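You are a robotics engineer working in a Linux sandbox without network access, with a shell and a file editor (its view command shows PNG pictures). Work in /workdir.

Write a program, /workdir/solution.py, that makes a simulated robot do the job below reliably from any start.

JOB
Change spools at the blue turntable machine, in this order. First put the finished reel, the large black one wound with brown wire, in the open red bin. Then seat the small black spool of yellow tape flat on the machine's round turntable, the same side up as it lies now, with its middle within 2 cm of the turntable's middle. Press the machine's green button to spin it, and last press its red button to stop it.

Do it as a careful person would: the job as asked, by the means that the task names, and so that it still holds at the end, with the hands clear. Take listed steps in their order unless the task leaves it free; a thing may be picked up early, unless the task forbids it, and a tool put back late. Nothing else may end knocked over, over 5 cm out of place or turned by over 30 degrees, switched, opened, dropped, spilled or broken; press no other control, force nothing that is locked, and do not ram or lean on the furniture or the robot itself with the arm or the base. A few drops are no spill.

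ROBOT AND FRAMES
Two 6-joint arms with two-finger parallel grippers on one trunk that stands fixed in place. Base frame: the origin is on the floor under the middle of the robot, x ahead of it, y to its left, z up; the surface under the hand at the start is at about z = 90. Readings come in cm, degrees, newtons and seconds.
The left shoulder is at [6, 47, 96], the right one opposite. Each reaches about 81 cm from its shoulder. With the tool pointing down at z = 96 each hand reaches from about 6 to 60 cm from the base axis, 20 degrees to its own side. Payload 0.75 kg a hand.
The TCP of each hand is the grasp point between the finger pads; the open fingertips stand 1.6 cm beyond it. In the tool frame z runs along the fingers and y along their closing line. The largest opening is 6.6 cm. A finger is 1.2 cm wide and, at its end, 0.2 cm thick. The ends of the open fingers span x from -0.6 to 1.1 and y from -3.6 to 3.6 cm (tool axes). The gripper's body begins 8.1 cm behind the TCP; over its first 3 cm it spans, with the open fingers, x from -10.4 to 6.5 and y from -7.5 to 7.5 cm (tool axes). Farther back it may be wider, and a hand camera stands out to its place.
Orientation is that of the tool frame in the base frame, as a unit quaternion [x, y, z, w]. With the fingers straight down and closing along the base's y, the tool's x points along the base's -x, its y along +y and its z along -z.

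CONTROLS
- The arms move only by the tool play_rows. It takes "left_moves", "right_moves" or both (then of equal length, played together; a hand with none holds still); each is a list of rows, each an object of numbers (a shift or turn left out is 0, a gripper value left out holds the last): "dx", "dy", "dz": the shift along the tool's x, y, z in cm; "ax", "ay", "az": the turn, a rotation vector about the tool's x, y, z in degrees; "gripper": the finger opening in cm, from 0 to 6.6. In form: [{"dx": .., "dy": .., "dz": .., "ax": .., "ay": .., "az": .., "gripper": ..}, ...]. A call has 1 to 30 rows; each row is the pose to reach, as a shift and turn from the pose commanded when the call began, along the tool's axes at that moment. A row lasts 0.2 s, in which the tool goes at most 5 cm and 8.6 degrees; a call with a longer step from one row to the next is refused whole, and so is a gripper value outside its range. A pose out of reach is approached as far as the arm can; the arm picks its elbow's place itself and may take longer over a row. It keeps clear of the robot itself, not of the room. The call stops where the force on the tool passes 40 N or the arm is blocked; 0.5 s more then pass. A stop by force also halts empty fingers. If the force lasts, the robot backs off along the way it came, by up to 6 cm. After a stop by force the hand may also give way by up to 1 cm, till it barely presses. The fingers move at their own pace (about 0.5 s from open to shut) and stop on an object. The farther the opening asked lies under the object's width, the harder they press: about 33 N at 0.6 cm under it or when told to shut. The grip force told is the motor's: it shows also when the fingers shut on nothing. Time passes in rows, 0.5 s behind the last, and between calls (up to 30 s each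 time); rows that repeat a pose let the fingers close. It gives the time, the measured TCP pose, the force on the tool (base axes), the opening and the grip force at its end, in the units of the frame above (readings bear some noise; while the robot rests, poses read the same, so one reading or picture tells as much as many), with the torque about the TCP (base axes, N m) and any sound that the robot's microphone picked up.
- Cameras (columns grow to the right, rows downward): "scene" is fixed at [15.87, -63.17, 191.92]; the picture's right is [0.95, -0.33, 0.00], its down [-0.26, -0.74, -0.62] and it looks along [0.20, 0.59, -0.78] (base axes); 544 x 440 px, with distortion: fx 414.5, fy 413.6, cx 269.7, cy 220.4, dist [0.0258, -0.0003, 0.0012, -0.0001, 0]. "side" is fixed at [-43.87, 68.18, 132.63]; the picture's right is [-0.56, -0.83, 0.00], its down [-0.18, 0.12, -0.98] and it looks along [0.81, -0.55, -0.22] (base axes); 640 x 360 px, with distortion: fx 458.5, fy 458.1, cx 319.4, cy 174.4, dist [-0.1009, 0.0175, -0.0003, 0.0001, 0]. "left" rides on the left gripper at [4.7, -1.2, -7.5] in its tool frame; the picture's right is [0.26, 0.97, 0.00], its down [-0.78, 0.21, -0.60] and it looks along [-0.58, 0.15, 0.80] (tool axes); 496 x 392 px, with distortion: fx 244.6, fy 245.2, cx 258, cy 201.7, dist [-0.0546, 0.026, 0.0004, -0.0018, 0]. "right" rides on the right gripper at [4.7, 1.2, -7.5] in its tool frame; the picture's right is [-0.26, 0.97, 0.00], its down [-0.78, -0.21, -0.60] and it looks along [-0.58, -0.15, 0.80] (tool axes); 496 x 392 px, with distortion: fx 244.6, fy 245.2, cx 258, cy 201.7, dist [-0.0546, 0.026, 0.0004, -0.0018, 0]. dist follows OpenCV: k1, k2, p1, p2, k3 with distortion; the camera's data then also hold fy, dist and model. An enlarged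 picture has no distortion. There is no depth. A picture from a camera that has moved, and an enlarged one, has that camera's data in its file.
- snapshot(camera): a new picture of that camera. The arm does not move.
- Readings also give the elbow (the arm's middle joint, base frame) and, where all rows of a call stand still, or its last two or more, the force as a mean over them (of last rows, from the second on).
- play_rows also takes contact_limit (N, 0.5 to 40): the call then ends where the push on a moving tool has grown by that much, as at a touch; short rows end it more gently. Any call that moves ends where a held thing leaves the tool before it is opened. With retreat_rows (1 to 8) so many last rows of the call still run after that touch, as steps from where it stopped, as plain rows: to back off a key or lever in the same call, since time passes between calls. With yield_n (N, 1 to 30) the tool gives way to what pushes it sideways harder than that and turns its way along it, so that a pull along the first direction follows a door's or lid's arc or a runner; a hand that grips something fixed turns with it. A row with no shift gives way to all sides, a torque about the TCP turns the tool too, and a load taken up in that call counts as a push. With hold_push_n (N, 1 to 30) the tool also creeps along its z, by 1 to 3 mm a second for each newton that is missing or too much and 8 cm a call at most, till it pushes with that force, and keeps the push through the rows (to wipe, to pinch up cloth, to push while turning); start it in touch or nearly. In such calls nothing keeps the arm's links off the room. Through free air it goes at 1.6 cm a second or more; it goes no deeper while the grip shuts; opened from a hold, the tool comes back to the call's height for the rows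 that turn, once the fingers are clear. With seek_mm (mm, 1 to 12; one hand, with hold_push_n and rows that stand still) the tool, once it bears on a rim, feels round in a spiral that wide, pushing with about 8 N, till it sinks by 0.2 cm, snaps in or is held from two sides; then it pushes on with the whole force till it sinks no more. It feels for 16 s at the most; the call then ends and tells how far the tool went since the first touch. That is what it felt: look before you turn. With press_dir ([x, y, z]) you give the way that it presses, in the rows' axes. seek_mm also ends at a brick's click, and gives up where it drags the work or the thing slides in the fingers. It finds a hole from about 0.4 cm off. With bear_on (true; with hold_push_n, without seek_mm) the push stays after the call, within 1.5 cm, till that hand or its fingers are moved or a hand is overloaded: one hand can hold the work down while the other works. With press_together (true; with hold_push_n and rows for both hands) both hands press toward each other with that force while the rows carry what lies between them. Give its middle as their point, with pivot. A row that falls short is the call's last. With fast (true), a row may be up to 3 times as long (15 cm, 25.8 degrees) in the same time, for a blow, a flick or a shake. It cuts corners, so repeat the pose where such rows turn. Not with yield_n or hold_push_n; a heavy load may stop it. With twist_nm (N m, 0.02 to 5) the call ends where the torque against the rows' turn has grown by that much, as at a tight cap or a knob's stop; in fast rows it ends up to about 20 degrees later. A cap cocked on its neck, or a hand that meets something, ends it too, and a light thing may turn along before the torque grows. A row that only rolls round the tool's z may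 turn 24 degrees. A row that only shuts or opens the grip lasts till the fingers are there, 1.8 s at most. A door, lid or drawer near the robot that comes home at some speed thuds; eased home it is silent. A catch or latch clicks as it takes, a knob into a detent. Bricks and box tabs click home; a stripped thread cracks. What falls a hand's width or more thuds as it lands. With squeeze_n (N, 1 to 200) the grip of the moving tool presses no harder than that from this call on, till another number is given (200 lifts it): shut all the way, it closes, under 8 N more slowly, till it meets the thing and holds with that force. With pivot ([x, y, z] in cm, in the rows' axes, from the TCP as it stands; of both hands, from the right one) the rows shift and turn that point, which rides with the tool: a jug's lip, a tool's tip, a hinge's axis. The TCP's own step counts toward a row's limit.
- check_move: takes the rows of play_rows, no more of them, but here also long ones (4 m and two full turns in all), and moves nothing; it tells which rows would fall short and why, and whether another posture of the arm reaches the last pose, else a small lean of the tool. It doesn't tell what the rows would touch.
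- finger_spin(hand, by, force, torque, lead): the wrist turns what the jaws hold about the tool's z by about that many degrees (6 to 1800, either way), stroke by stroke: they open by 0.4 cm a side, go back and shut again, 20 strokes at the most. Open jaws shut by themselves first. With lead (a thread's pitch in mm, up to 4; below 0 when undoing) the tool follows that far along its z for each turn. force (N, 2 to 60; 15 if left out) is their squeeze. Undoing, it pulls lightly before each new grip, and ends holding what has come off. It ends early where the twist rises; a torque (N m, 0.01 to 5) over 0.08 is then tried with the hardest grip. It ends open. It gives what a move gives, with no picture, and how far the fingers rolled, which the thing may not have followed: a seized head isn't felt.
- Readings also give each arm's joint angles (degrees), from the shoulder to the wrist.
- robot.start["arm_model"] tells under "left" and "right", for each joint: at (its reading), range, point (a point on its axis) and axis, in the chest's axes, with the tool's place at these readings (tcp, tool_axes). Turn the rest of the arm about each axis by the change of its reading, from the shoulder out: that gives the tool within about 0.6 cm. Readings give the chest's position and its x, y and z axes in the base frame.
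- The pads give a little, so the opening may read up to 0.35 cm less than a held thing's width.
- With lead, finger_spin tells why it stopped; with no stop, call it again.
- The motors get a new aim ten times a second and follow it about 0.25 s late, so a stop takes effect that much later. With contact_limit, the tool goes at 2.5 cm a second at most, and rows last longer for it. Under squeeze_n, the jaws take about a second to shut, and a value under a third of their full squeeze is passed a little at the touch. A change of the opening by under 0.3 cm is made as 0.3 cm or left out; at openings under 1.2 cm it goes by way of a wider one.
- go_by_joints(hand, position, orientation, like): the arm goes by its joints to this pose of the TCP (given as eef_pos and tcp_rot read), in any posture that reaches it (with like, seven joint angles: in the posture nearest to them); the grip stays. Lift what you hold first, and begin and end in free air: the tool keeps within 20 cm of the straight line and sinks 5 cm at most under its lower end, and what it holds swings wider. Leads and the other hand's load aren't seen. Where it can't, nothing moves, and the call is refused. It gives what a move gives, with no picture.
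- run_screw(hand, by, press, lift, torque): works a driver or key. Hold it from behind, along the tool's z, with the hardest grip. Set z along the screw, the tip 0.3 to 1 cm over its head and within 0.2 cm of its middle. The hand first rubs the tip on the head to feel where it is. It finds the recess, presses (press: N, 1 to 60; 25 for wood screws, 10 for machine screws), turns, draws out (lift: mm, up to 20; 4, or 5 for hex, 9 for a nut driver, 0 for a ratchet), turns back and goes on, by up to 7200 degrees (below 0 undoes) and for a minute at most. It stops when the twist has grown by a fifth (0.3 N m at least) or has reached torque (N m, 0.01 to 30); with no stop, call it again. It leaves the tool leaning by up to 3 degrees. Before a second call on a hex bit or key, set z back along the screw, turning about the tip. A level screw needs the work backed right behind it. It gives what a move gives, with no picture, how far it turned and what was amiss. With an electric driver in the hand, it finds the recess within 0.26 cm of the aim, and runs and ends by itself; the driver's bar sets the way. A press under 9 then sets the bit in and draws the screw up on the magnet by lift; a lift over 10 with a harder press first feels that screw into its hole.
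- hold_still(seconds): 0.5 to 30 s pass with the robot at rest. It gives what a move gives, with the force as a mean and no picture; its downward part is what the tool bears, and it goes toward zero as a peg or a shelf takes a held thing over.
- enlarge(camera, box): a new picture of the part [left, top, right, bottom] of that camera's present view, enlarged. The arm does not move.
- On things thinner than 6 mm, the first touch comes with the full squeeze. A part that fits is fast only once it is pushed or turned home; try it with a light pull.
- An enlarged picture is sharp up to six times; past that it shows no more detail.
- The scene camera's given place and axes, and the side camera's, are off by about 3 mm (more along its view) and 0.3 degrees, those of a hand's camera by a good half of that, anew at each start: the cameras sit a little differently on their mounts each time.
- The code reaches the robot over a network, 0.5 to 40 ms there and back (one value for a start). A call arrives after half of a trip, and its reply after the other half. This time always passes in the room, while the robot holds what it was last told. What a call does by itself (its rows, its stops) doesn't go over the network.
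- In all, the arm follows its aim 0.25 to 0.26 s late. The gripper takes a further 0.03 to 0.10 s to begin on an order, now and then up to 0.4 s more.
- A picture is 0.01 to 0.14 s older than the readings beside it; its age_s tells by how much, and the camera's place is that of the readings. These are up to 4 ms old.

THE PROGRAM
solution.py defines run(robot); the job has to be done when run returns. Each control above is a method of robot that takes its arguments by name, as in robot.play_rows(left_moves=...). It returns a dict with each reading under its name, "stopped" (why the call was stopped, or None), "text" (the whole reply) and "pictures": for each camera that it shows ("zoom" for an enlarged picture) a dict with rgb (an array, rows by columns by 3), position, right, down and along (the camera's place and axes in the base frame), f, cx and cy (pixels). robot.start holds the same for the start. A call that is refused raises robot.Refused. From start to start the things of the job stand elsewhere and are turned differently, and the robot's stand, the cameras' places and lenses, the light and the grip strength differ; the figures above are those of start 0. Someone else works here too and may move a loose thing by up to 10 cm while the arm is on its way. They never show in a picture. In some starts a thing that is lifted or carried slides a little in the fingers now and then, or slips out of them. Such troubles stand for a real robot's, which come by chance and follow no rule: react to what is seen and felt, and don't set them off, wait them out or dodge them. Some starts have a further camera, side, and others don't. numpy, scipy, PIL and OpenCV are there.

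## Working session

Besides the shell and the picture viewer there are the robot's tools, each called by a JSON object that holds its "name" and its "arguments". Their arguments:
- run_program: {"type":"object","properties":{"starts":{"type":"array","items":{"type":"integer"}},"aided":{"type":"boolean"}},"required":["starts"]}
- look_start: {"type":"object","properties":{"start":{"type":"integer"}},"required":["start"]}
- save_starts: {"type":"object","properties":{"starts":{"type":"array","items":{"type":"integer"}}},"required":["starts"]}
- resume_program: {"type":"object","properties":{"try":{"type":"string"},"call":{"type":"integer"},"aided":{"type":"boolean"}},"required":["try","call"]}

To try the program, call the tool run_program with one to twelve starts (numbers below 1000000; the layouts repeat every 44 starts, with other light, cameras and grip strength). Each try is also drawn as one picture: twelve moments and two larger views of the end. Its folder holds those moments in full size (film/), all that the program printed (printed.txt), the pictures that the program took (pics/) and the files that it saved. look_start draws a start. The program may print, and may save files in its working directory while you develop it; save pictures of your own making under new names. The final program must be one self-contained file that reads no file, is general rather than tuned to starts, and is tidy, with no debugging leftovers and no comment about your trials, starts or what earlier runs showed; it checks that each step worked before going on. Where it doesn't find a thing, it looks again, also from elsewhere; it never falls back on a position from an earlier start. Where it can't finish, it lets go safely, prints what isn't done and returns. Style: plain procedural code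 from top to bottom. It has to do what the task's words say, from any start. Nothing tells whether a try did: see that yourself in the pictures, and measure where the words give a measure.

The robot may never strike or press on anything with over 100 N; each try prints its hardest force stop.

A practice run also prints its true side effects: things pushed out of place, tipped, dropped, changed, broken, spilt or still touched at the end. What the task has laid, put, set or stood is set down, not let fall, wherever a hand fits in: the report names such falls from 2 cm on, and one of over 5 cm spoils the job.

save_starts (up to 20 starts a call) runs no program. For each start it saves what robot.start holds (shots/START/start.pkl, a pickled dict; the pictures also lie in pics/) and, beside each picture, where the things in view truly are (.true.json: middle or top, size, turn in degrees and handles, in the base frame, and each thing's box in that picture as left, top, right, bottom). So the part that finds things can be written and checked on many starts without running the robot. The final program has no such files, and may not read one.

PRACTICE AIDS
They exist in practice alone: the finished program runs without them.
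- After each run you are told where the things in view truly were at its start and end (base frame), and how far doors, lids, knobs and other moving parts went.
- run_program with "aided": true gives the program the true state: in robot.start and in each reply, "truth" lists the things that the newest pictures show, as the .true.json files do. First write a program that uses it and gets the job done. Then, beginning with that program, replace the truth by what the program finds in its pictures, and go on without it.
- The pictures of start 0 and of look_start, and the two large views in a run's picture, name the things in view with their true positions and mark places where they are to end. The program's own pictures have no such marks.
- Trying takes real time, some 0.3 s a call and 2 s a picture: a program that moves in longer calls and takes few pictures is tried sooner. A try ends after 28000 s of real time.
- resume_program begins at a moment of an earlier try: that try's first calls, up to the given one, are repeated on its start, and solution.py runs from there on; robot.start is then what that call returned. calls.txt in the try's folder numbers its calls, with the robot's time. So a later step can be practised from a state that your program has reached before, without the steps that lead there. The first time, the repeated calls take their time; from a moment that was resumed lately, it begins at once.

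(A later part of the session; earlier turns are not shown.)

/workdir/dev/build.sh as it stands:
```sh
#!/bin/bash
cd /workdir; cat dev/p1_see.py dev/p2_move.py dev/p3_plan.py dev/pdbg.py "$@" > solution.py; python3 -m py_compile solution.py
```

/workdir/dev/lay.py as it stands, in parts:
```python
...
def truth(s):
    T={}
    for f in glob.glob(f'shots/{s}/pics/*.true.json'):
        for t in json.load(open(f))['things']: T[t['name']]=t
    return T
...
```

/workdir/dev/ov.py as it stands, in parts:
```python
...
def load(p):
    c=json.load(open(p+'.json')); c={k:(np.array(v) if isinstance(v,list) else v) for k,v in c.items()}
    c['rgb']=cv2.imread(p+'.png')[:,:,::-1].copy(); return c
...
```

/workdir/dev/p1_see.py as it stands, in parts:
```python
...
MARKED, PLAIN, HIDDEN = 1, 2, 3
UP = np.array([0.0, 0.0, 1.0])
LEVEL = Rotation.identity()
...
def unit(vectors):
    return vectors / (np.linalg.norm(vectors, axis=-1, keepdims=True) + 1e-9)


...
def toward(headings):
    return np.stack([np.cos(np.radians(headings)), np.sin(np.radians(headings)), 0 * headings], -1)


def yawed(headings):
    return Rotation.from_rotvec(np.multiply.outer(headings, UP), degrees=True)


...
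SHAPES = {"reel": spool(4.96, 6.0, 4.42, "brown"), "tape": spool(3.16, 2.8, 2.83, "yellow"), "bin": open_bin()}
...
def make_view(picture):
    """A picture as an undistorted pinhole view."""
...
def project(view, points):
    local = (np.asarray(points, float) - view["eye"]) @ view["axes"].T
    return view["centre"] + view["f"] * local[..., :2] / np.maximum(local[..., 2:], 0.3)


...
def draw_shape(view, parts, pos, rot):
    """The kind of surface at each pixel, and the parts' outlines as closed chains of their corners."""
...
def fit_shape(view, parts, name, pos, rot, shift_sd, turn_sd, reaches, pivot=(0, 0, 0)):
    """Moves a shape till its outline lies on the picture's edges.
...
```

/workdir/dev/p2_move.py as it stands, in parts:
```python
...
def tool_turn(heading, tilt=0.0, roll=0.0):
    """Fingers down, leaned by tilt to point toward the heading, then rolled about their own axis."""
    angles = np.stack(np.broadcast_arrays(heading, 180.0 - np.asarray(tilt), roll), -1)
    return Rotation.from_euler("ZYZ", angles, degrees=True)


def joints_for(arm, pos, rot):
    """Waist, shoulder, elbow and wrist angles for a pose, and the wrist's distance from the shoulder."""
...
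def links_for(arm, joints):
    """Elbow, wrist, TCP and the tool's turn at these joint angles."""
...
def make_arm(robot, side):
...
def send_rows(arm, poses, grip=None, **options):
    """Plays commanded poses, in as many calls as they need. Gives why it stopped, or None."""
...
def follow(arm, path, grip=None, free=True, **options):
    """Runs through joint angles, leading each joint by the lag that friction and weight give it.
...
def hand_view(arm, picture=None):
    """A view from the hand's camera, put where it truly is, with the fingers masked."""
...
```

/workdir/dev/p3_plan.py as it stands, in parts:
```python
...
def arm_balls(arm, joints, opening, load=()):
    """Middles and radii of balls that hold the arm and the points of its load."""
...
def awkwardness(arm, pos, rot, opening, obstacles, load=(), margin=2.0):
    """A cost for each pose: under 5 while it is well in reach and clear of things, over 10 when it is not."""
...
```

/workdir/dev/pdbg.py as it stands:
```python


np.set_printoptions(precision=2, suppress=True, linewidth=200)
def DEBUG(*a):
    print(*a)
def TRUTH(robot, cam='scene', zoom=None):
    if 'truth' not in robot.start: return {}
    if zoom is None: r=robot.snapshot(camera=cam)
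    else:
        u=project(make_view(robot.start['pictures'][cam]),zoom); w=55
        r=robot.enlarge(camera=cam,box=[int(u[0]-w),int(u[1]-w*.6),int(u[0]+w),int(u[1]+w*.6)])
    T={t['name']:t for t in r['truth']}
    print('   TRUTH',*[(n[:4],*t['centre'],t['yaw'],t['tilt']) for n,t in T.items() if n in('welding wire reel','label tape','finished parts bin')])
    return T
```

View /workdir/v/a.png

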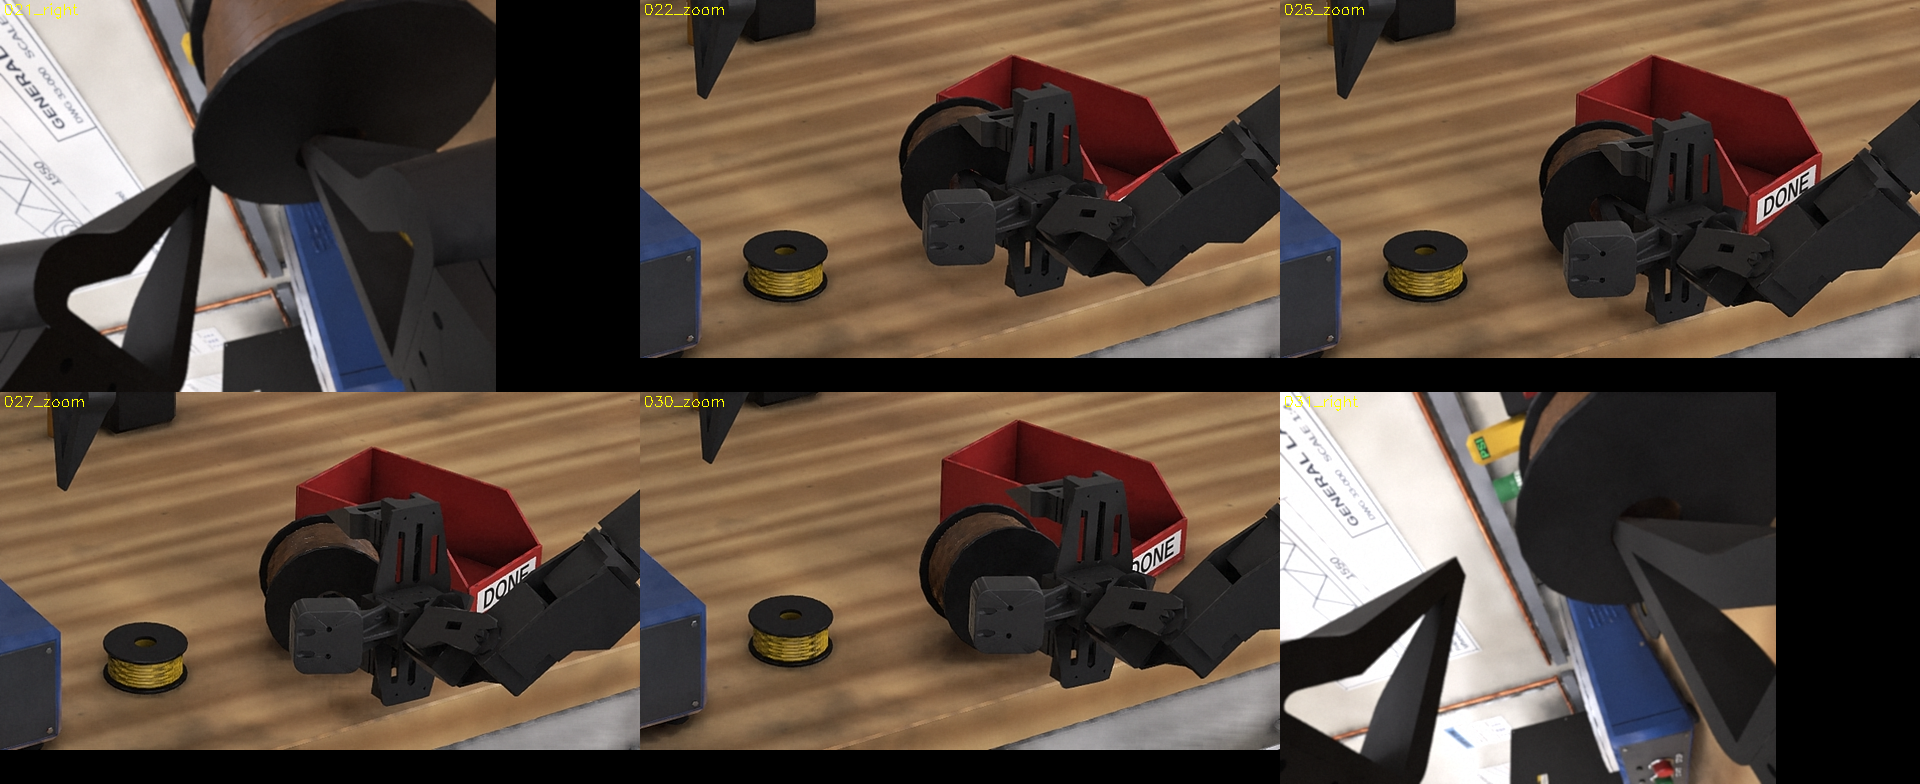

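```bash
cd /workdir; cat > dev/e8.py <<'EOF'


import pickle
def run(robot):
    rng=np.random.default_rng(int(abs(robot.start['left_eef_pos'][1])*100)); data=[]
    for side,n in (('right',13),('left',7)):
        arm=make_arm(robot,side)
        for k in range(n):
            while True:
                h=rng.uniform(-5,45)*(1 if side=='right' else -1); d=rng.uniform(32,70); z=rng.uniform(112,118)
                R=tool_turn(h+rng.uniform(-1,1)*rng.choice([10,70]),rng.choice([0,20,35,50,84]),rng.choice([0,0,90,-90,rng.uniform(-150,150)]))
                p=arm['shoulder']*[1,1,0]+toward(np.array(h))*d+[0,0,z]
                J,st=joints_for(arm,p,R)
                if awkwardness(arm,p,R,6.6,[(np.array([60,0,90]),LEVEL,(60,100,20))],margin=.5)<2.6 and abs(p[1]-arm['shoulder'][1])<45 and p[0]<72: break
            way=rng.choice([-1,1],6); amp=np.array([2.5,3,3,4,4,4])
            path=list(np.linspace(arm['joints'],J-way*amp,int(np.abs(J-arm['joints']).max()/7)+2))
            for w in (way,-way):
                path+=list(np.linspace(J-w*amp,J,4))
                stop=send_rows(arm,[links_for(arm,j)[2:] for j in path]); path=[J+w*amp*.5]
                r=arm['reply']
                if not stop: data.append(dict(side=side,J=J,way=w,got=arm['joints'],read=r[side+'_joint angles'],force=r[side+'_ft_force'],torque=r[side+'_torque']))
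                else: print(stop[:80])
        J=joints_for(arm,arm['shoulder']+[20,0,22],tool_turn(0))[0]; follow(arm,list(np.linspace(arm['joints'],J,20)))
    pickle.dump(data,open('lag.pkl','wb'))
EOF
dev/build.sh dev/e8.py
```

```text
(no output)
```

{"name": "run_program", "arguments": {"starts": [0,6,22,9]}}

```text
start 0: the simulator could not run this start; take another

start 6: the simulator could not run this start; take another

start 22: the simulator could not run this start; take another

start 9: the simulator could not run this start; take another
```

```bash
cd /workdir; ls -la runs | tail -8; ls runs/013* 2>/dev/null | head; tail -5 solution.py | cut -c1-150
```

```text
drwxr-xr-x  4 agent agent 4096 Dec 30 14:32 011_start0
drwxr-xr-x  4 agent agent 4096 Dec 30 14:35 012_start0
drwxr-xr-x  4 agent agent 4096 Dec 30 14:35 012_start22
drwxr-xr-x  4 agent agent 4096 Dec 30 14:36 012_start6
drwxr-xr-x  4 agent agent 4096 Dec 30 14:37 013_start0
drwxr-xr-x  4 agent agent 4096 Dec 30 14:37 013_start22
drwxr-xr-x  4 agent agent 4096 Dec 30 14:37 013_start6
drwxr-xr-x  4 agent agent 4096 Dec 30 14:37 013_start9
runs/013_start0:
pics
printed.txt
solution.py

runs/013_start22:
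pics
printed.txt
solution.py

                r=arm['reply']
                if not stop: data.append(dict(side=side,J=J,way=w,got=arm['joints'],read=r[side+'_joint angles'],force=r[side+'_ft_force'],torque=r[si
                else: print(stop[:80])
        J=joints_for(arm,arm['shoulder']+[20,0,22],tool_turn(0))[0]; follow(arm,list(np.linspace(arm['joints'],J,20)))
    pickle.dump(data,open('lag.pkl','wb'))
```

{"name": "run_program", "arguments": {"starts": [0], "aided": true}}

```text
start 0: the simulator could not run this start; take another
```

```bash
cd /workdir; ls -la runs | tail -3; cat runs/014*/printed.txt | head; ps aux --sort=-%cpu | head -5 | cut -c1-160; cat > /tmp/t.py <<'EOF'
import pickle
exec(open('solution.py').read())
class R: pass
r=R(); r.start=pickle.load(open('shots/0/start.pkl','rb')); arm=make_arm(r,'right')
print('cost at the start pose:',awkwardness(arm,arm['pos'],arm['read_rot'],6.6,[(np.array([60,0,90]),LEVEL,(60,100,20))],margin=.5))
EOF
timeout 20 python3 /tmp/t.py
```

```text
drwxr-xr-x  4 agent agent 4096 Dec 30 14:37 013_start6
drwxr-xr-x  4 agent agent 4096 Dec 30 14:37 013_start9
drwxr-xr-x  4 agent agent 4096 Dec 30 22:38 014_start0
USER       PID %CPU %MEM    VSZ   RSS TTY      STAT START   TIME COMMAND
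root         1  0.2  0.3  64904 12904 ?        S<Ll Dec30   2:38 /process_api --firecracker-init --addr 0.0.0.0:2024 --max-ws-buffer-size 32768 --block-local-co
root        41  0.0  0.0      0     0 ?        S    Dec30   0:04 [kcompactd0]
root      2556  0.0  0.0      0     0 ?        I    Dec30   0:01 [kworker/0:1-cgroup_pidlist_destroy]
cost at the start pose: 196.4346403168073
```

```bash
cd /workdir; cat >> dev/pdbg.py <<'EOF'
import faulthandler as _fh, os as _os
_fh.dump_traceback_later(1500, exit=True, file=open(_os.devnull,'w'))
EOF
python3 - <<'EOF'
s=open('dev/e8.py').read()
s=s.replace("while True:","for _ in range(300):").replace("[(np.array([60,0,90]),LEVEL,(60,100,20))]","[(np.array([75,0,90]),LEVEL,(45,100,14))]")
s=s.replace("and p[0]<72: break\n","and p[0]<68: break\n            else: continue\n")
open('dev/e8.py','w').write(s)
EOF
dev/build.sh dev/e8.py
cat > dev/mock.py <<'EOF'
import pickle,sys,time,os
exec(open('/workdir/solution.py').read())
class Mock:
    class Refused(Exception): pass
    def __init__(s,n):
        s.start=pickle.load(open(f'/workdir/shots/{n}/start.pkl','rb')); s.r={k:v for k,v in s.start.items() if k!='pictures'}; s.n=0
    def play_rows(s,left_moves=None,right_moves=None,**k):
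        s.n+=1
        for side,rows in (('left',left_moves),('right',right_moves)):
            if not rows: continue
            assert 1<=len(rows)<=30
            p=np.array(s.r[side+'_eef_pos']); R=Rotation.from_quat(s.r[side+'_tcp_rot']); w=rows[-1]
            s.r[side+'_eef_pos']=list(p+R.apply([w['dx'],w['dy'],w['dz']])); s.r[side+'_tcp_rot']=list((R*Rotation.from_rotvec([w['ax'],w['ay'],w['az']],degrees=True)).as_quat())
            if 'gripper' in w: s.r[side+'_gripper_width']=w['gripper']
        return dict(s.r,stopped=None)
os.chdir('/tmp'); t=time.time(); m=Mock(int(sys.argv[1])); run(m); print('calls',m.n,'secs',round(time.time()-t,1))
EOF
for s in 0 6 22 9; do timeout 100 python3 dev/mock.py $s; done
```

```text
calls 53 secs 0.1
calls 56 secs 0.1
calls 53 secs 0.1
calls 50 secs 0.1
```

{"name": "run_program", "arguments": {"starts": [0,6,22,9], "aided": true}}

```text
start 0: the program ran to its end; ended at 169 s after 53 calls; force stops 0; side effects: none; picture: runs/015_start0/film.png
truly, at the start (base frame, cm): welding wire reel middle [38.9, -23.1, 93.0], turned -127.0 degrees; finished parts bin middle [55.1, -42.0, 93.7], turned -110.0 degrees; label tape middle [37.6, -4.4, 91.4], turned -126.0 degrees; wheel balancer table top top [60.0, 35.0, 101.7], turned -90.0 degrees; wheel balancer start button middle [31.2, 21.4, 95.0], slid to -0.0 (shut 0.0, open 0.4); wheel balancer stop button middle [31.2, 16.6, 95.0], slid to -0.0 (shut 0.0, open 0.4); wheel balancer table middle [60.0, 35.0, 101.1], turned to 0.0 degrees (shut 0.0, open 360.0); aero bench drawer middle [43.3, -30.0, 77.3], slid to 0.0 (shut 0.0, open 35.1)
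truly, at the end (base frame, cm): welding wire reel middle [38.9, -23.1, 93.0], turned -127.0 degrees; finished parts bin middle [55.1, -42.0, 93.7], turned -110.0 degrees; label tape middle [37.6, -4.4, 91.4], turned -126.0 degrees; wheel balancer table top top [60.0, 35.0, 101.7], turned -90.0 degrees; wheel balancer start button middle [31.2, 21.4, 95.0], slid to -0.0 (shut 0.0, open 0.4); wheel balancer stop button middle [31.2, 16.6, 95.0], slid to -0.0 (shut 0.0, open 0.4); wheel balancer table middle [60.0, 35.0, 101.1], turned to 0.0 degrees (shut 0.0, open 360.0)
truly, parts that move: wheel balancer start button slides from 0 (shut) to 4 (open) mm: -0 at the start, -0 to -0 on the way, -0 at the end; wheel balancer stop button slides from 0 (shut) to 4 (open) mm: -0 at the start, -0 to -0 on the way, -0 at the end; wheel balancer table turns from 0 (shut) to 360 (open) degrees: 0 at the start, 0 to 0 on the way, 0 at the end; aero bench drawer slides from 0 (shut) to 351 (open) mm: 0 at the start, 0 to 0 on the way, 0 at the end

start 6: the program ran to its end; ended at 187 s after 55 calls; force stops 0; side effects: none; picture: runs/015_start6/film.png
truly, at the start (base frame, cm): welding wire reel middle [51.8, -5.9, 93.0], turned 112.0 degrees; finished parts bin middle [42.6, -34.1, 93.7], turned -102.0 degrees; label tape middle [38.9, -3.2, 91.4], turned -84.0 degrees; wheel balancer table top top [70.0, 35.0, 101.7], turned -90.0 degrees; wheel balancer start button middle [41.2, 21.4, 95.0], slid to -0.0 (shut 0.0, open 0.4); wheel balancer stop button middle [41.2, 16.6, 95.0], slid to -0.0 (shut 0.0, open 0.4)
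truly, at the end (base frame, cm): welding wire reel middle [51.8, -5.9, 93.0], turned 112.0 degrees; finished parts bin middle [42.6, -34.1, 93.7], turned -102.0 degrees; label tape middle [38.9, -3.2, 91.4], turned -84.0 degrees; wheel balancer table top top [70.0, 35.0, 101.7], turned -90.0 degrees; wheel balancer start button middle [41.2, 21.4, 95.0], slid to -0.0 (shut 0.0, open 0.4); wheel balancer stop button middle [41.2, 16.6, 95.0], slid to -0.0 (shut 0.0, open 0.4)
truly, parts that move: wheel balancer start button slides from 0 (shut) to 4 (open) mm: -0 at the start, -0 to -0 on the way, -0 at the end; wheel balancer stop button slides from 0 (shut) to 4 (open) mm: -0 at the start, -0 to -0 on the way, -0 at the end; aero bench drawer slides from 0 (shut) to 351 (open) mm: 0 at the start, 0 to 0 on the way, 0 at the end; wheel balancer table turns from 0 (shut) to 360 (open) degrees: 0 at the start, 0 to 0 on the way, 0 at the end

start 22: the program ran to its end; ended at 165 s after 53 calls; force stops 0; side effects: none; picture: runs/015_start22/film.png
truly, at the start (base frame, cm): welding wire reel middle [59.1, -8.9, 93.0], turned 7.0 degrees; finished parts bin middle [47.6, -23.8, 93.7], turned -70.0 degrees; label tape middle [44.1, 3.5, 91.4], turned -166.0 degrees; wheel balancer table top top [65.0, 40.0, 101.7], turned -90.0 degrees; wheel balancer start button middle [36.2, 26.4, 95.0], slid to -0.0 (shut 0.0, open 0.4); wheel balancer stop button middle [36.2, 21.6, 95.0], slid to -0.0 (shut 0.0, open 0.4); wheel balancer table middle [65.0, 40.0, 101.1], turned to 0.0 degrees (shut 0.0, open 360.0)
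truly, at the end (base frame, cm): welding wire reel middle [59.1, -8.9, 93.0], turned 7.0 degrees; finished parts bin middle [47.8, -27.0, 93.7], turned -67.0 degrees; label tape middle [44.1, 3.5, 91.4], turned -166.0 degrees; wheel balancer table top top [65.0, 40.0, 101.7], turned -90.0 degrees; wheel balancer start button middle [36.2, 26.4, 95.0], slid to -0.0 (shut 0.0, open 0.4); wheel balancer stop button middle [36.2, 21.6, 95.0], slid to -0.0 (shut 0.0, open 0.4); wheel balancer table middle [65.0, 40.0, 101.1], turned to 0.0 degrees (shut 0.0, open 360.0)
truly, parts that move: wheel balancer start button slides from 0 (shut) to 4 (open) mm: -0 at the start, -0 to -0 on the way, -0 at the end; wheel balancer stop button slides from 0 (shut) to 4 (open) mm: -0 at the start, -0 to -0 on the way, -0 at the end; wheel balancer table turns from 0 (shut) to 360 (open) degrees: 0 at the start, 0 to 0 on the way, 0 at the end; aero bench drawer slides from 0 (shut) to 351 (open) mm: 0 at the start, 0 to 0 on the way, 0 at the end

start 9: the program ran to its end; ended at 151 s after 50 calls; force stops 0; side effects: none; picture: runs/015_start9/film.png
truly, at the start (base frame, cm): welding wire reel middle [39.2, -6.8, 93.0], turned 112.0 degrees; finished parts bin middle [60.6, -29.4, 93.7], turned 61.0 degrees; label tape middle [51.1, 7.3, 91.4], turned 73.0 degrees; wheel balancer table top top [60.0, 45.0, 101.7], turned -90.0 degrees; wheel balancer start button middle [31.2, 31.4, 95.0], slid to -0.0 (shut 0.0, open 0.4); wheel balancer stop button middle [31.2, 26.6, 95.0], slid to -0.0 (shut 0.0, open 0.4); wheel balancer table middle [60.0, 45.0, 101.1], turned to 0.0 degrees (shut 0.0, open 360.0)
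truly, at the end (base frame, cm): welding wire reel middle [39.2, -6.8, 93.0], turned 112.0 degrees; finished parts bin middle [60.6, -29.4, 93.7], turned 61.0 degrees; label tape middle [51.1, 7.3, 91.4], turned 73.0 degrees; wheel balancer table top top [60.0, 45.0, 101.7], turned -90.0 degrees; wheel balancer start button middle [31.2, 31.4, 95.0], slid to -0.0 (shut 0.0, open 0.4); wheel balancer stop button middle [31.2, 26.6, 95.0], slid to -0.0 (shut 0.0, open 0.4); wheel balancer table middle [60.0, 45.0, 101.1], turned to 0.0 degrees (shut 0.0, open 360.0)
truly, parts that move: wheel balancer start button slides from 0 (shut) to 4 (open) mm: -0 at the start, -0 to -0 on the way, -0 at the end; wheel balancer stop button slides from 0 (shut) to 4 (open) mm: -0 at the start, -0 to -0 on the way, -0 at the end; wheel balancer table turns from 0 (shut) to 360 (open) degrees: 0 at the start, 0 to 0 on the way, 0 at the end; aero bench drawer slides from 0 (shut) to 351 (open) mm: 0 at the start, 0 to 0 on the way, 0 at the end
```

```bash
cd /workdir; ls runs/015*
```

```text
runs/015_start0:
calls.txt
film
film.png
lag.pkl
pics
printed.txt
solution.py

runs/015_start22:
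calls.txt
film
film.png
lag.pkl
pics
printed.txt
solution.py

runs/015_start6:
calls.txt
film
film.png
lag.pkl
pics
printed.txt
solution.py

runs/015_start9:
calls.txt
film
film.png
lag.pkl
pics
printed.txt
solution.py
```

```bash
cd /workdir; cat > dev/fitlag.py <<'EOF'
for f in ('p1_see','p2_move','p3_plan','dbg'): exec(open(f'dev/{f}.py').read())
def feats(J):
    arm=dict(shoulder=np.zeros(3)); e,w,p,R=links_for(arm,J); rad=toward(J[:,0]); tan=np.cross(UP,rad)
    fore=unit(w-e); ax5=unit(np.cross(fore,R.apply(UP))); z=R.apply(UP); x=R.apply([1,0,0])
    re,rw=(e*rad).sum(1),(w*rad).sum(1)
    g=lambda ax,v:(np.cross(v,-UP)*ax).sum(1)
    return [np.zeros((len(J),0)),np.c_[re/30,(rw-re)/30,g(tan,z)],np.c_[(rw-re)/30,g(tan,z)],np.c_[g(fore,z),g(fore,x)],np.c_[g(ax5,z),g(ax5,x)],np.c_[g(z,x)]]
A=[]
for s in (0,6,22,9):
    D=pickle.load(open(f'runs/015_start{s}/lag.pkl','rb'))
    for side in ('right','left'):
        d=[x for x in D if x['side']==side]; J=np.array([x['J'] for x in d]); W=np.array([x['way'] for x in d]); G=np.array([x['got'] for x in d])
        lag=J-G; mean=(lag[::2]+lag[1::2])/2; half=(lag[::2]-lag[1::2])/2*W[::2]
        print(s,side,len(d),'mean',mean.mean(0),'sd',mean.std(0),'half',half.mean(0),'sd',half.std(0))
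        A.append((J[::2],mean,half))
J,M,H=[np.vstack(a) for a in zip(*A)]; F=feats(J)
for k in range(6):
    X=np.c_[np.ones(len(J)),F[k]]; c=np.linalg.lstsq(X,M[:,k],rcond=None)[0]; r=M[:,k]-X@c
    X2=np.c_[np.ones(len(J)),np.abs(F[k]@c[1:])]; c2=np.linalg.lstsq(X2,H[:,k],rcond=None)[0]; r2=H[:,k]-X2@c2
    print('joint',k,'mean coef',c,'res %.2f'%r.std(),'| half',c2,'res %.2f'%r2.std())
    if k in(1,2):
        for (j,m,h) in A:
            f=feats(j)[k]@c[1:]; print('      per-arm mean',np.polyfit(f,m[:,k],1),'%.2f'%(m[:,k]-np.polyval(np.polyfit(f,m[:,k],1),f)).std(),'half',np.polyfit(abs(f),h[:,k],1),'%.2f'%(h[:,k]-np.polyval(np.polyfit(abs(f),h[:,k],1),abs(f))).std())
EOF
timeout 100 python3 dev/fitlag.py
```

```text
0 right 26 mean [-0.11 -0.64  0.03  0.12 -0.17  0.06] sd [0.13 0.28 0.17 0.31 0.17 0.32] half [0.22 0.97 0.53 0.23 0.3  0.32] sd [0.12 0.18 0.15 0.26 0.14 0.25]
0 left 14 mean [-0.47 -0.49 -0.2   0.8  -0.17 -0.51] sd [0.28 0.27 0.28 0.46 0.25 0.38] half [0.23 0.97 0.43 0.24 0.3  0.11] sd [0.05 0.15 0.19 0.1  0.13 0.13]
6 right 26 mean [-0.04 -0.61 -0.    0.22 -0.03 -0.14] sd [0.1  0.28 0.16 0.37 0.23 0.34] half [0.18 0.96 0.44 0.3  0.33 0.17] sd [0.04 0.14 0.1  0.11 0.1  0.14]
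6 left 14 mean [-0.32 -0.38 -0.26  0.46 -0.08 -0.3 ] sd [0.25 0.19 0.17 0.41 0.13 0.35] half [0.22 0.94 0.41 0.45 0.25 0.48] sd [0.07 0.1  0.08 0.46 0.14 0.46]
22 right 26 mean [-0.12 -0.63 -0.1   0.18 -0.01  0.1 ] sd [0.11 0.37 0.16 0.45 0.2  0.46] half [0.19 0.96 0.49 0.13 0.44 0.27] sd [0.1  0.18 0.26 0.33 0.18 0.32]
22 left 14 mean [-0.32 -0.2  -0.29  0.59  0.02 -0.21] sd [0.19 0.36 0.14 0.33 0.29 0.35] half [0.12 0.85 0.33 0.3  0.26 0.35] sd [0.08 0.2  0.13 0.17 0.1  0.11]
9 right 26 mean [-0.18 -0.57 -0.01  0.19 -0.23 -0.05] sd [0.14 0.31 0.19 0.25 0.17 0.21] half [0.19 0.86 0.47 0.23 0.27 0.07] sd [0.08 0.15 0.11 0.17 0.1  0.2 ]
9 left 14 mean [-0.13 -0.95  0.25  0.37 -0.26 -0.22] sd [0.15 0.24 0.32 0.26 0.15 0.09] half [0.13 1.13 0.28 0.31 0.37 0.13] sd [0.02 0.09 0.21 0.08 0.23 0.12]
joint 0 mean coef [-0.18] res 0.21 | half [0.19 0.  ] res 0.09
joint 1 mean coef [ 1.26 -1.11 -1.63 -0.14] res 0.19 | half [0.07 0.48] res 0.10
      per-arm mean [0.83 0.84] 0.11 half [0.51 0.07] 0.08
      per-arm mean [ 0.23 -0.06] 0.27 half [ 0.74 -0.42] 0.13
      per-arm mean [0.95 1.1 ] 0.06 half [0.43 0.19] 0.06
      per-arm mean [0.64 0.82] 0.12 half [0.35 0.29] 0.07
      per-arm mean [1.08 1.4 ] 0.13 half [0.37 0.26] 0.14
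      per-arm mean [1.02 1.55] 0.12 half [ 0.55 -0.09] 0.09
      per-arm mean [1.14 1.44] 0.08 half [ 0.53 -0.08] 0.05
      per-arm mean [1.36 1.85] 0.12 half [0.14 0.85] 0.09
joint 2 mean coef [ 1.57 -1.59 -0.15] res 0.24 | half [0.2  0.15] res 0.18
      per-arm mean [1.91 3.11] 0.14 half [0.09 0.39] 0.15
      per-arm mean [0.85 1.14] 0.27 half [0.15 0.19] 0.19
      per-arm mean [0.34 0.55] 0.16 half [-0.44  1.15] 0.10
      per-arm mean [0.99 1.35] 0.16 half [ 0.68 -0.68] 0.07
      per-arm mean [0.22 0.27] 0.16 half [ 1.75 -2.35] 0.24
      per-arm mean [-1.86 -3.37] 0.11 half [ 0.33 -0.21] 0.13
      per-arm mean [2.05 3.37] 0.16 half [-0.53  1.35] 0.11
      per-arm mean [3.75 6.26] 0.25 half [-1.33  2.41] 0.20
joint 3 mean coef [ 0.31 -0.19 -0.11] res 0.41 | half [ 0.3  -0.46] res 0.25
joint 4 mean coef [-0.07 -0.2  -0.01] res 0.21 | half [0.32 0.07] res 0.16
joint 5 mean coef [-0.11  0.23] res 0.36 | half [ 0.23 -0.01] res 0.27
```

```bash
cd /workdir; python3 - <<'EOF'
s=open('dev/fitlag.py').read()
s=s.replace("        lag=J-G;","""        st=pickle.load(open(f'shots/{s}/start.pkl','rb')); p0=np.array(st[side+'_eef_pos']); r0=Rotation.from_quat(st[side+'_tcp_rot'])
        arm=dict(shoulder=np.array(st['chest position'])+st['arm_model'][side]['point'][1]); fix=Rotation.from_quat([0,1,0,0])*r0.inv()
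        p1=np.array([30,-47,116.]) if side=='right' else p0+[0,0,0.15]
        _,_,p,R=links_for(arm,J); J=joints_for(arm,p1+fix.apply(p-p0),fix*R)[0]; print('   ',p0,fix.as_rotvec(degrees=True))
        lag=J-G;""")
s=s.replace("np.c_[re/30,(rw-re)/30,g(tan,z)],np.c_[(rw-re)/30,g(tan,z)]","np.c_[np.sin(np.radians(J[:,1])),g(tan,z)],np.c_[g(tan,z)]")
s=s.replace("X2=np.c_[np.ones(len(J)),np.abs(F[k]@c[1:])]","X2=X").replace("if k in(1,2):","if k in(1,):")
open('dev/fitlag.py','w').write(s)
EOF
timeout 100 python3 dev/fitlag.py; grep -h "as much as" runs/012_start22/calls.txt | head -2; python3 - <<'EOF'
import pickle
d=pickle.load(open('/workdir/shots/0/start.pkl','rb')); print([k for k in d]); print(d.get('text','')[:600])
EOF
```

```text
    [ 30.06 -46.97 115.79] [ 0.   -0.46  0.11]
0 right 26 mean [-0.05 -0.91 -0.17 -0.03 -0.1   0.03] sd [0.12 0.27 0.17 0.36 0.17 0.38] half [0.22 0.97 0.53 0.23 0.3  0.32] sd [0.12 0.18 0.15 0.26 0.14 0.25]
    [ 25.89  13.22 117.29] [-0.46 -0.34  0.  ]
0 left 14 mean [-0.4  -0.63 -0.06  0.49 -0.42 -0.4 ] sd [0.24 0.24 0.23 0.28 0.24 0.29] half [0.23 0.97 0.43 0.24 0.3  0.11] sd [0.05 0.15 0.19 0.1  0.13 0.13]
    [ 30.05 -47.02 115.85] [ 0.11 -0.34 -0.11]
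6 right 26 mean [-0.03 -0.79 -0.21  0.24 -0.04 -0.05] sd [0.09 0.27 0.14 0.4  0.2  0.39] half [0.18 0.96 0.44 0.3  0.33 0.17] sd [0.04 0.14 0.1  0.11 0.1  0.14]
    [ 27.53  22.38 117.29] [-0.46 -0.46  0.  ]
6 left 14 mean [-0.23 -0.57 -0.29  0.01 -0.27  0.01] sd [0.17 0.21 0.12 0.51 0.27 0.48] half [0.22 0.94 0.41 0.45 0.25 0.48] sd [0.07 0.1  0.08 0.46 0.14 0.46]
    [ 30.08 -47.01 115.85] [ 0.   -0.34  0.11]
22 right 26 mean [ 0.   -0.89 -0.16  0.06  0.01  0.1 ] sd [0.08 0.36 0.14 0.43 0.19 0.42] half [0.19 0.96 0.49 0.13 0.44 0.27] sd [0.1  0.18 0.26 0.33 0.18 0.32]
    [ 27.85  21.85 117.33] [-0.34 -0.46  0.11]
22 left 14 mean [-0.26 -0.43 -0.27  0.51 -0.22 -0.34] sd [0.17 0.39 0.16 0.23 0.42 0.31] half [0.12 0.85 0.33 0.3  0.26 0.35] sd [0.08 0.2  0.13 0.17 0.1  0.11]
    [ 30.06 -47.05 115.83] [ 0.11 -0.34  0.34]
9 right 26 mean [ 0.05 -0.84 -0.13  0.24 -0.19 -0.19] sd [0.12 0.32 0.17 0.26 0.17 0.24] half [0.19 0.86 0.47 0.23 0.27 0.07] sd [0.08 0.15 0.11 0.17 0.1  0.2 ]
    [ 26.85  32.14 117.41] [-0.34 -0.34 -0.11]
9 left 14 mean [-0.11 -1.01 -0.14  0.11 -0.24 -0.12] sd [0.11 0.21 0.23 0.16 0.11 0.08] half [0.13 1.13 0.28 0.31 0.37 0.13] sd [0.02 0.09 0.21 0.08 0.23 0.12]
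joint 0 mean coef [-0.09] res 0.19 | half [0.19] res 0.09
joint 1 mean coef [-0.54 -1.06 -0.17] res 0.20 | half [0.87 0.52 0.01] res 0.10
      per-arm mean [ 0.85 -0.75] 0.12 half [0.5  0.84] 0.14
      per-arm mean [ 0.83 -0.39] 0.22 half [0.82 0.72] 0.12
      per-arm mean [ 0.96 -0.57] 0.08 half [0.43 0.83] 0.10
      per-arm mean [ 0.74 -0.36] 0.13 half [0.43 0.8 ] 0.08
      per-arm mean [ 1.16 -0.54] 0.13 half [0.47 0.79] 0.15
      per-arm mean [ 1.13 -0.28] 0.18 half [0.48 0.72] 0.18
      per-arm mean [ 1.23 -0.64] 0.09 half [0.59 0.72] 0.10
      per-arm mean [ 1.33 -0.38] 0.10 half [0.11 1.08] 0.09
joint 2 mean coef [-0.1  -0.16] res 0.17 | half [0.42 0.05] res 0.18
joint 3 mean coef [ 0.18 -0.37 -0.05] res 0.37 | half [ 0.26  0.01 -0.01] res 0.25
joint 4 mean coef [-0.09 -0.28 -0.02] res 0.22 | half [ 0.34 -0.05  0.07] res 0.15
joint 5 mean coef [-0.09  0.16] res 0.38 | half [ 0.23 -0.04] res 0.27
['stopped', 'text', 'time', 'left_eef_pos', 'left_tcp_rot', 'left_ft_force', 'left_torque', 'left_gripper_width', 'left_finger_force', 'left_joint angles', 'left_elbow', 'right_eef_pos', 'right_tcp_rot', 'right_ft_force', 'right_torque', 'right_gripper_width', 'right_finger_force', 'right_joint angles', 'right_elbow', 'chest position', 'chest axes', 'pictures', 'arm_model']
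time: 0.0
left_eef_pos: [25.89, 13.22, 117.29]
left_tcp_rot: [0.0, 1.0, 0.004, -0.003]
left_ft_force: [0.7, -1.6, 0.2]
left_torque: [0.05, 0.03, 0.03]
left_gripper_width: 6.6
left_finger_force: 0.1
left_joint angles: [59.5, 13.0, 0.0, 50.6, 0.1, 117.0, 59.4]
left_elbow: [12.41, 36.2, 123.89]
right_eef_pos: [30.06, -46.97, 115.79]
right_tcp_rot: [0.001, 1.0, 0.0, -0.004]
right_ft_force: [0.0, -0.3, 0.5]
right_torque: [0.02, 0.02, -0.05]
right_gripper_width: 6.6
right_finger_force: 0.2
right_joint angles: [0.0, -19.2, 0.0, 90.7, 0.0, 108.9, 0.1]
right_elbow: [1.8, -46.98, 126.3]
chest position: 
```

```bash
cd /workdir; cat > dev/common.py <<'EOF'
for _f in ('p1_see','p2_move','p3_plan','dbg'): exec(open(f'/workdir/dev/{_f}.py').read())
sys.path.insert(0,'/workdir/dev'); from lay import truth
DEBUG=lambda *a:None
class Fake: pass
def true_world(s):
    T=truth(s); g=lambda n:np.array(T[n]['centre'])
    return dict(reel=(g('welding wire reel'),LEVEL),tape=(g('label tape'),LEVEL),bin=(g('finished parts bin'),yawed(T['finished parts bin']['yaw']+90)),machine=(np.array(T['wheel balancer table top']['top']),LEVEL))
def fake(s):
    r=Fake(); r.start=pickle.load(open(f'/workdir/shots/{s}/start.pkl','rb')); return r
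def masked(r,cam):
    v=make_view(r.start['pictures'][cam])
    for side in ('left','right'):
        a=make_arm(r,side)
        if side==cam: return hand_view(a,r.start['pictures'][cam])
    for side in ('left','right'):
        a=make_arm(r,side); c,rad=arm_balls(a,a['joints'],6.6)
        for p,q in zip(c,rad):
            u=project(v,p); cv2.circle(v['hidden'],(int(u[0]),int(u[1])),int(1.1*q*v['f']/max(5,(p-v['eye'])@v['axes'][2])),1,-1)
    return v
EOF
cat > dev/t_col.py <<'EOF'
exec(open('dev/common.py').read())
for cam in ('scene','right'):
  for s in range(0,32,2):
    r=fake(s); W=true_world(s); v=masked(r,cam); out=f'{cam} {s:2d}'
    for n in ('reel','tape'):
        S=SHAPES[n]; p,rot,sup=fit_shape(v,S['parts'],'black',*W[n],1.0,[2,2,0],[8,5,3] if cam=='scene' else [20,10,5,3])
        cv,_=draw_shape(v,S['parts'],p,rot); m=cv2.erode((cv==PLAIN).astype(np.uint8),np.ones((2,2)))>0; b=cv2.erode((cv==MARKED).astype(np.uint8),np.ones((3,3)))>0
        body=((cv==1)|(cv==2)).astype(np.uint8); ring=(cv2.dilate(body,np.ones((15,15)))>0)&(cv2.dilate(body,np.ones((5,5)))==0)&(cv==0)
        if m.sum()<5 or sup<0.5: out+=' |'+' '*62; continue
        f=lambda m:np.median(v['rgb'][m],0); w,k=f(m),f(ring)
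        out+=' | %s %.2f wind %3d %.2f %.2f wood %3d %.2f %.2f black %3d d%.1f'%(n,sup,w[0],w[1]/w[0],w[2]/w[0],k[0],k[1]/k[0],k[2]/k[0],f(b).max(),np.linalg.norm(p-W[n][0]))
    if out.count('wind'): print(out)
EOF
timeout 300 python3 dev/t_col.py
```

```text
scene  0 | reel 0.76 wind  78 0.65 0.40 wood 149 0.71 0.46 black  34 d0.6 | tape 0.81 wind  90 0.73 0.33 wood 136 0.71 0.45 black  28 d0.6
scene  2 | reel 0.93 wind  47 0.61 0.39 wood 134 0.73 0.50 black  29 d1.1 | tape 0.67 wind  77 0.76 0.27 wood 118 0.75 0.53 black  33 d0.4
scene  4 | reel 0.71 wind  49 0.65 0.40 wood 143 0.79 0.56 black  40 d1.0 | tape 0.82 wind  81 0.78 0.30 wood 122 0.78 0.55 black  34 d0.7
scene  6 | reel 0.58 wind  58 0.62 0.35 wood 140 0.73 0.47 black  35 d0.4 | tape 0.77 wind  95 0.73 0.27 wood 133 0.73 0.52 black  39 d0.5
scene  8 | reel 0.67 wind  58 0.65 0.39 wood 158 0.75 0.53 black  44 d0.6 | tape 0.74 wind  80 0.77 0.35 wood  79 0.74 0.82 black  31 d0.8
scene 10 | reel 0.88 wind  86 0.70 0.48 wood 162 0.76 0.52 black  36 d1.7 | tape 0.77 wind 128 0.80 0.37 wood 157 0.76 0.51 black  39 d1.6
scene 12 | reel 0.63 wind  47 0.64 0.41 wood 148 0.77 0.55 black  45 d0.6 | tape 0.83 wind  81 1.09 1.44 wood 133 0.78 0.69 black  40 d0.4
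scene 14 | reel 0.75 wind  41 0.64 0.41 wood 121 0.75 0.52 black  28 d1.1 | tape 0.87 wind  56 0.73 0.29 wood 122 0.78 0.56 black  28 d1.1
scene 16 | reel 0.80 wind  35 0.99 0.95 wood 111 0.81 0.57 black  26 d0.6 |                                                              
scene 18 | reel 0.90 wind  44 0.64 0.41 wood 166 0.80 0.58 black  38 d0.2 | tape 0.69 wind  92 0.81 0.37 wood  92 0.78 0.79 black  34 d0.3
scene 20 | reel 0.73 wind  53 0.67 0.46 wood 129 0.76 0.51 black  27 d0.7 | tape 0.71 wind 108 0.81 0.34 wood 130 0.76 0.53 black  31 d0.4
scene 22 | reel 0.74 wind  38 0.75 0.56 wood 115 0.83 0.62 black  35 d1.1 | tape 0.91 wind  50 0.84 0.46 wood 127 0.83 0.68 black  40 d0.9
scene 24 | reel 0.59 wind  73 0.68 0.46 wood 160 0.76 0.53 black  32 d0.3 | tape 0.70 wind 140 0.80 0.32 wood 160 0.77 0.56 black  33 d0.4
scene 26 | reel 0.61 wind  74 0.70 0.45 wood 162 0.79 0.54 black  39 d0.5 | tape 0.84 wind 124 0.82 0.35 wood 164 0.81 0.56 black  35 d0.7
scene 28 | reel 0.72 wind  48 0.63 0.40 wood 144 0.75 0.53 black  39 d0.2 | tape 0.53 wind  44 1.30 2.09 wood 101 0.88 0.89 black  41 d0.2
scene 30 | reel 0.85 wind  63 0.70 0.45 wood 138 0.78 0.52 black  27 d0.6 | tape 0.77 wind 100 0.83 0.37 wood 138 0.80 0.53 black  26 d0.5
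right  0 | reel 0.99 wind  75 0.65 0.39 wood 130 0.71 0.46 black  30 d1.6 |                                                              
right 28 | reel 0.99 wind  78 0.66 0.43 wood 150 0.75 0.52 black  31 d0.9 |                                                              
```

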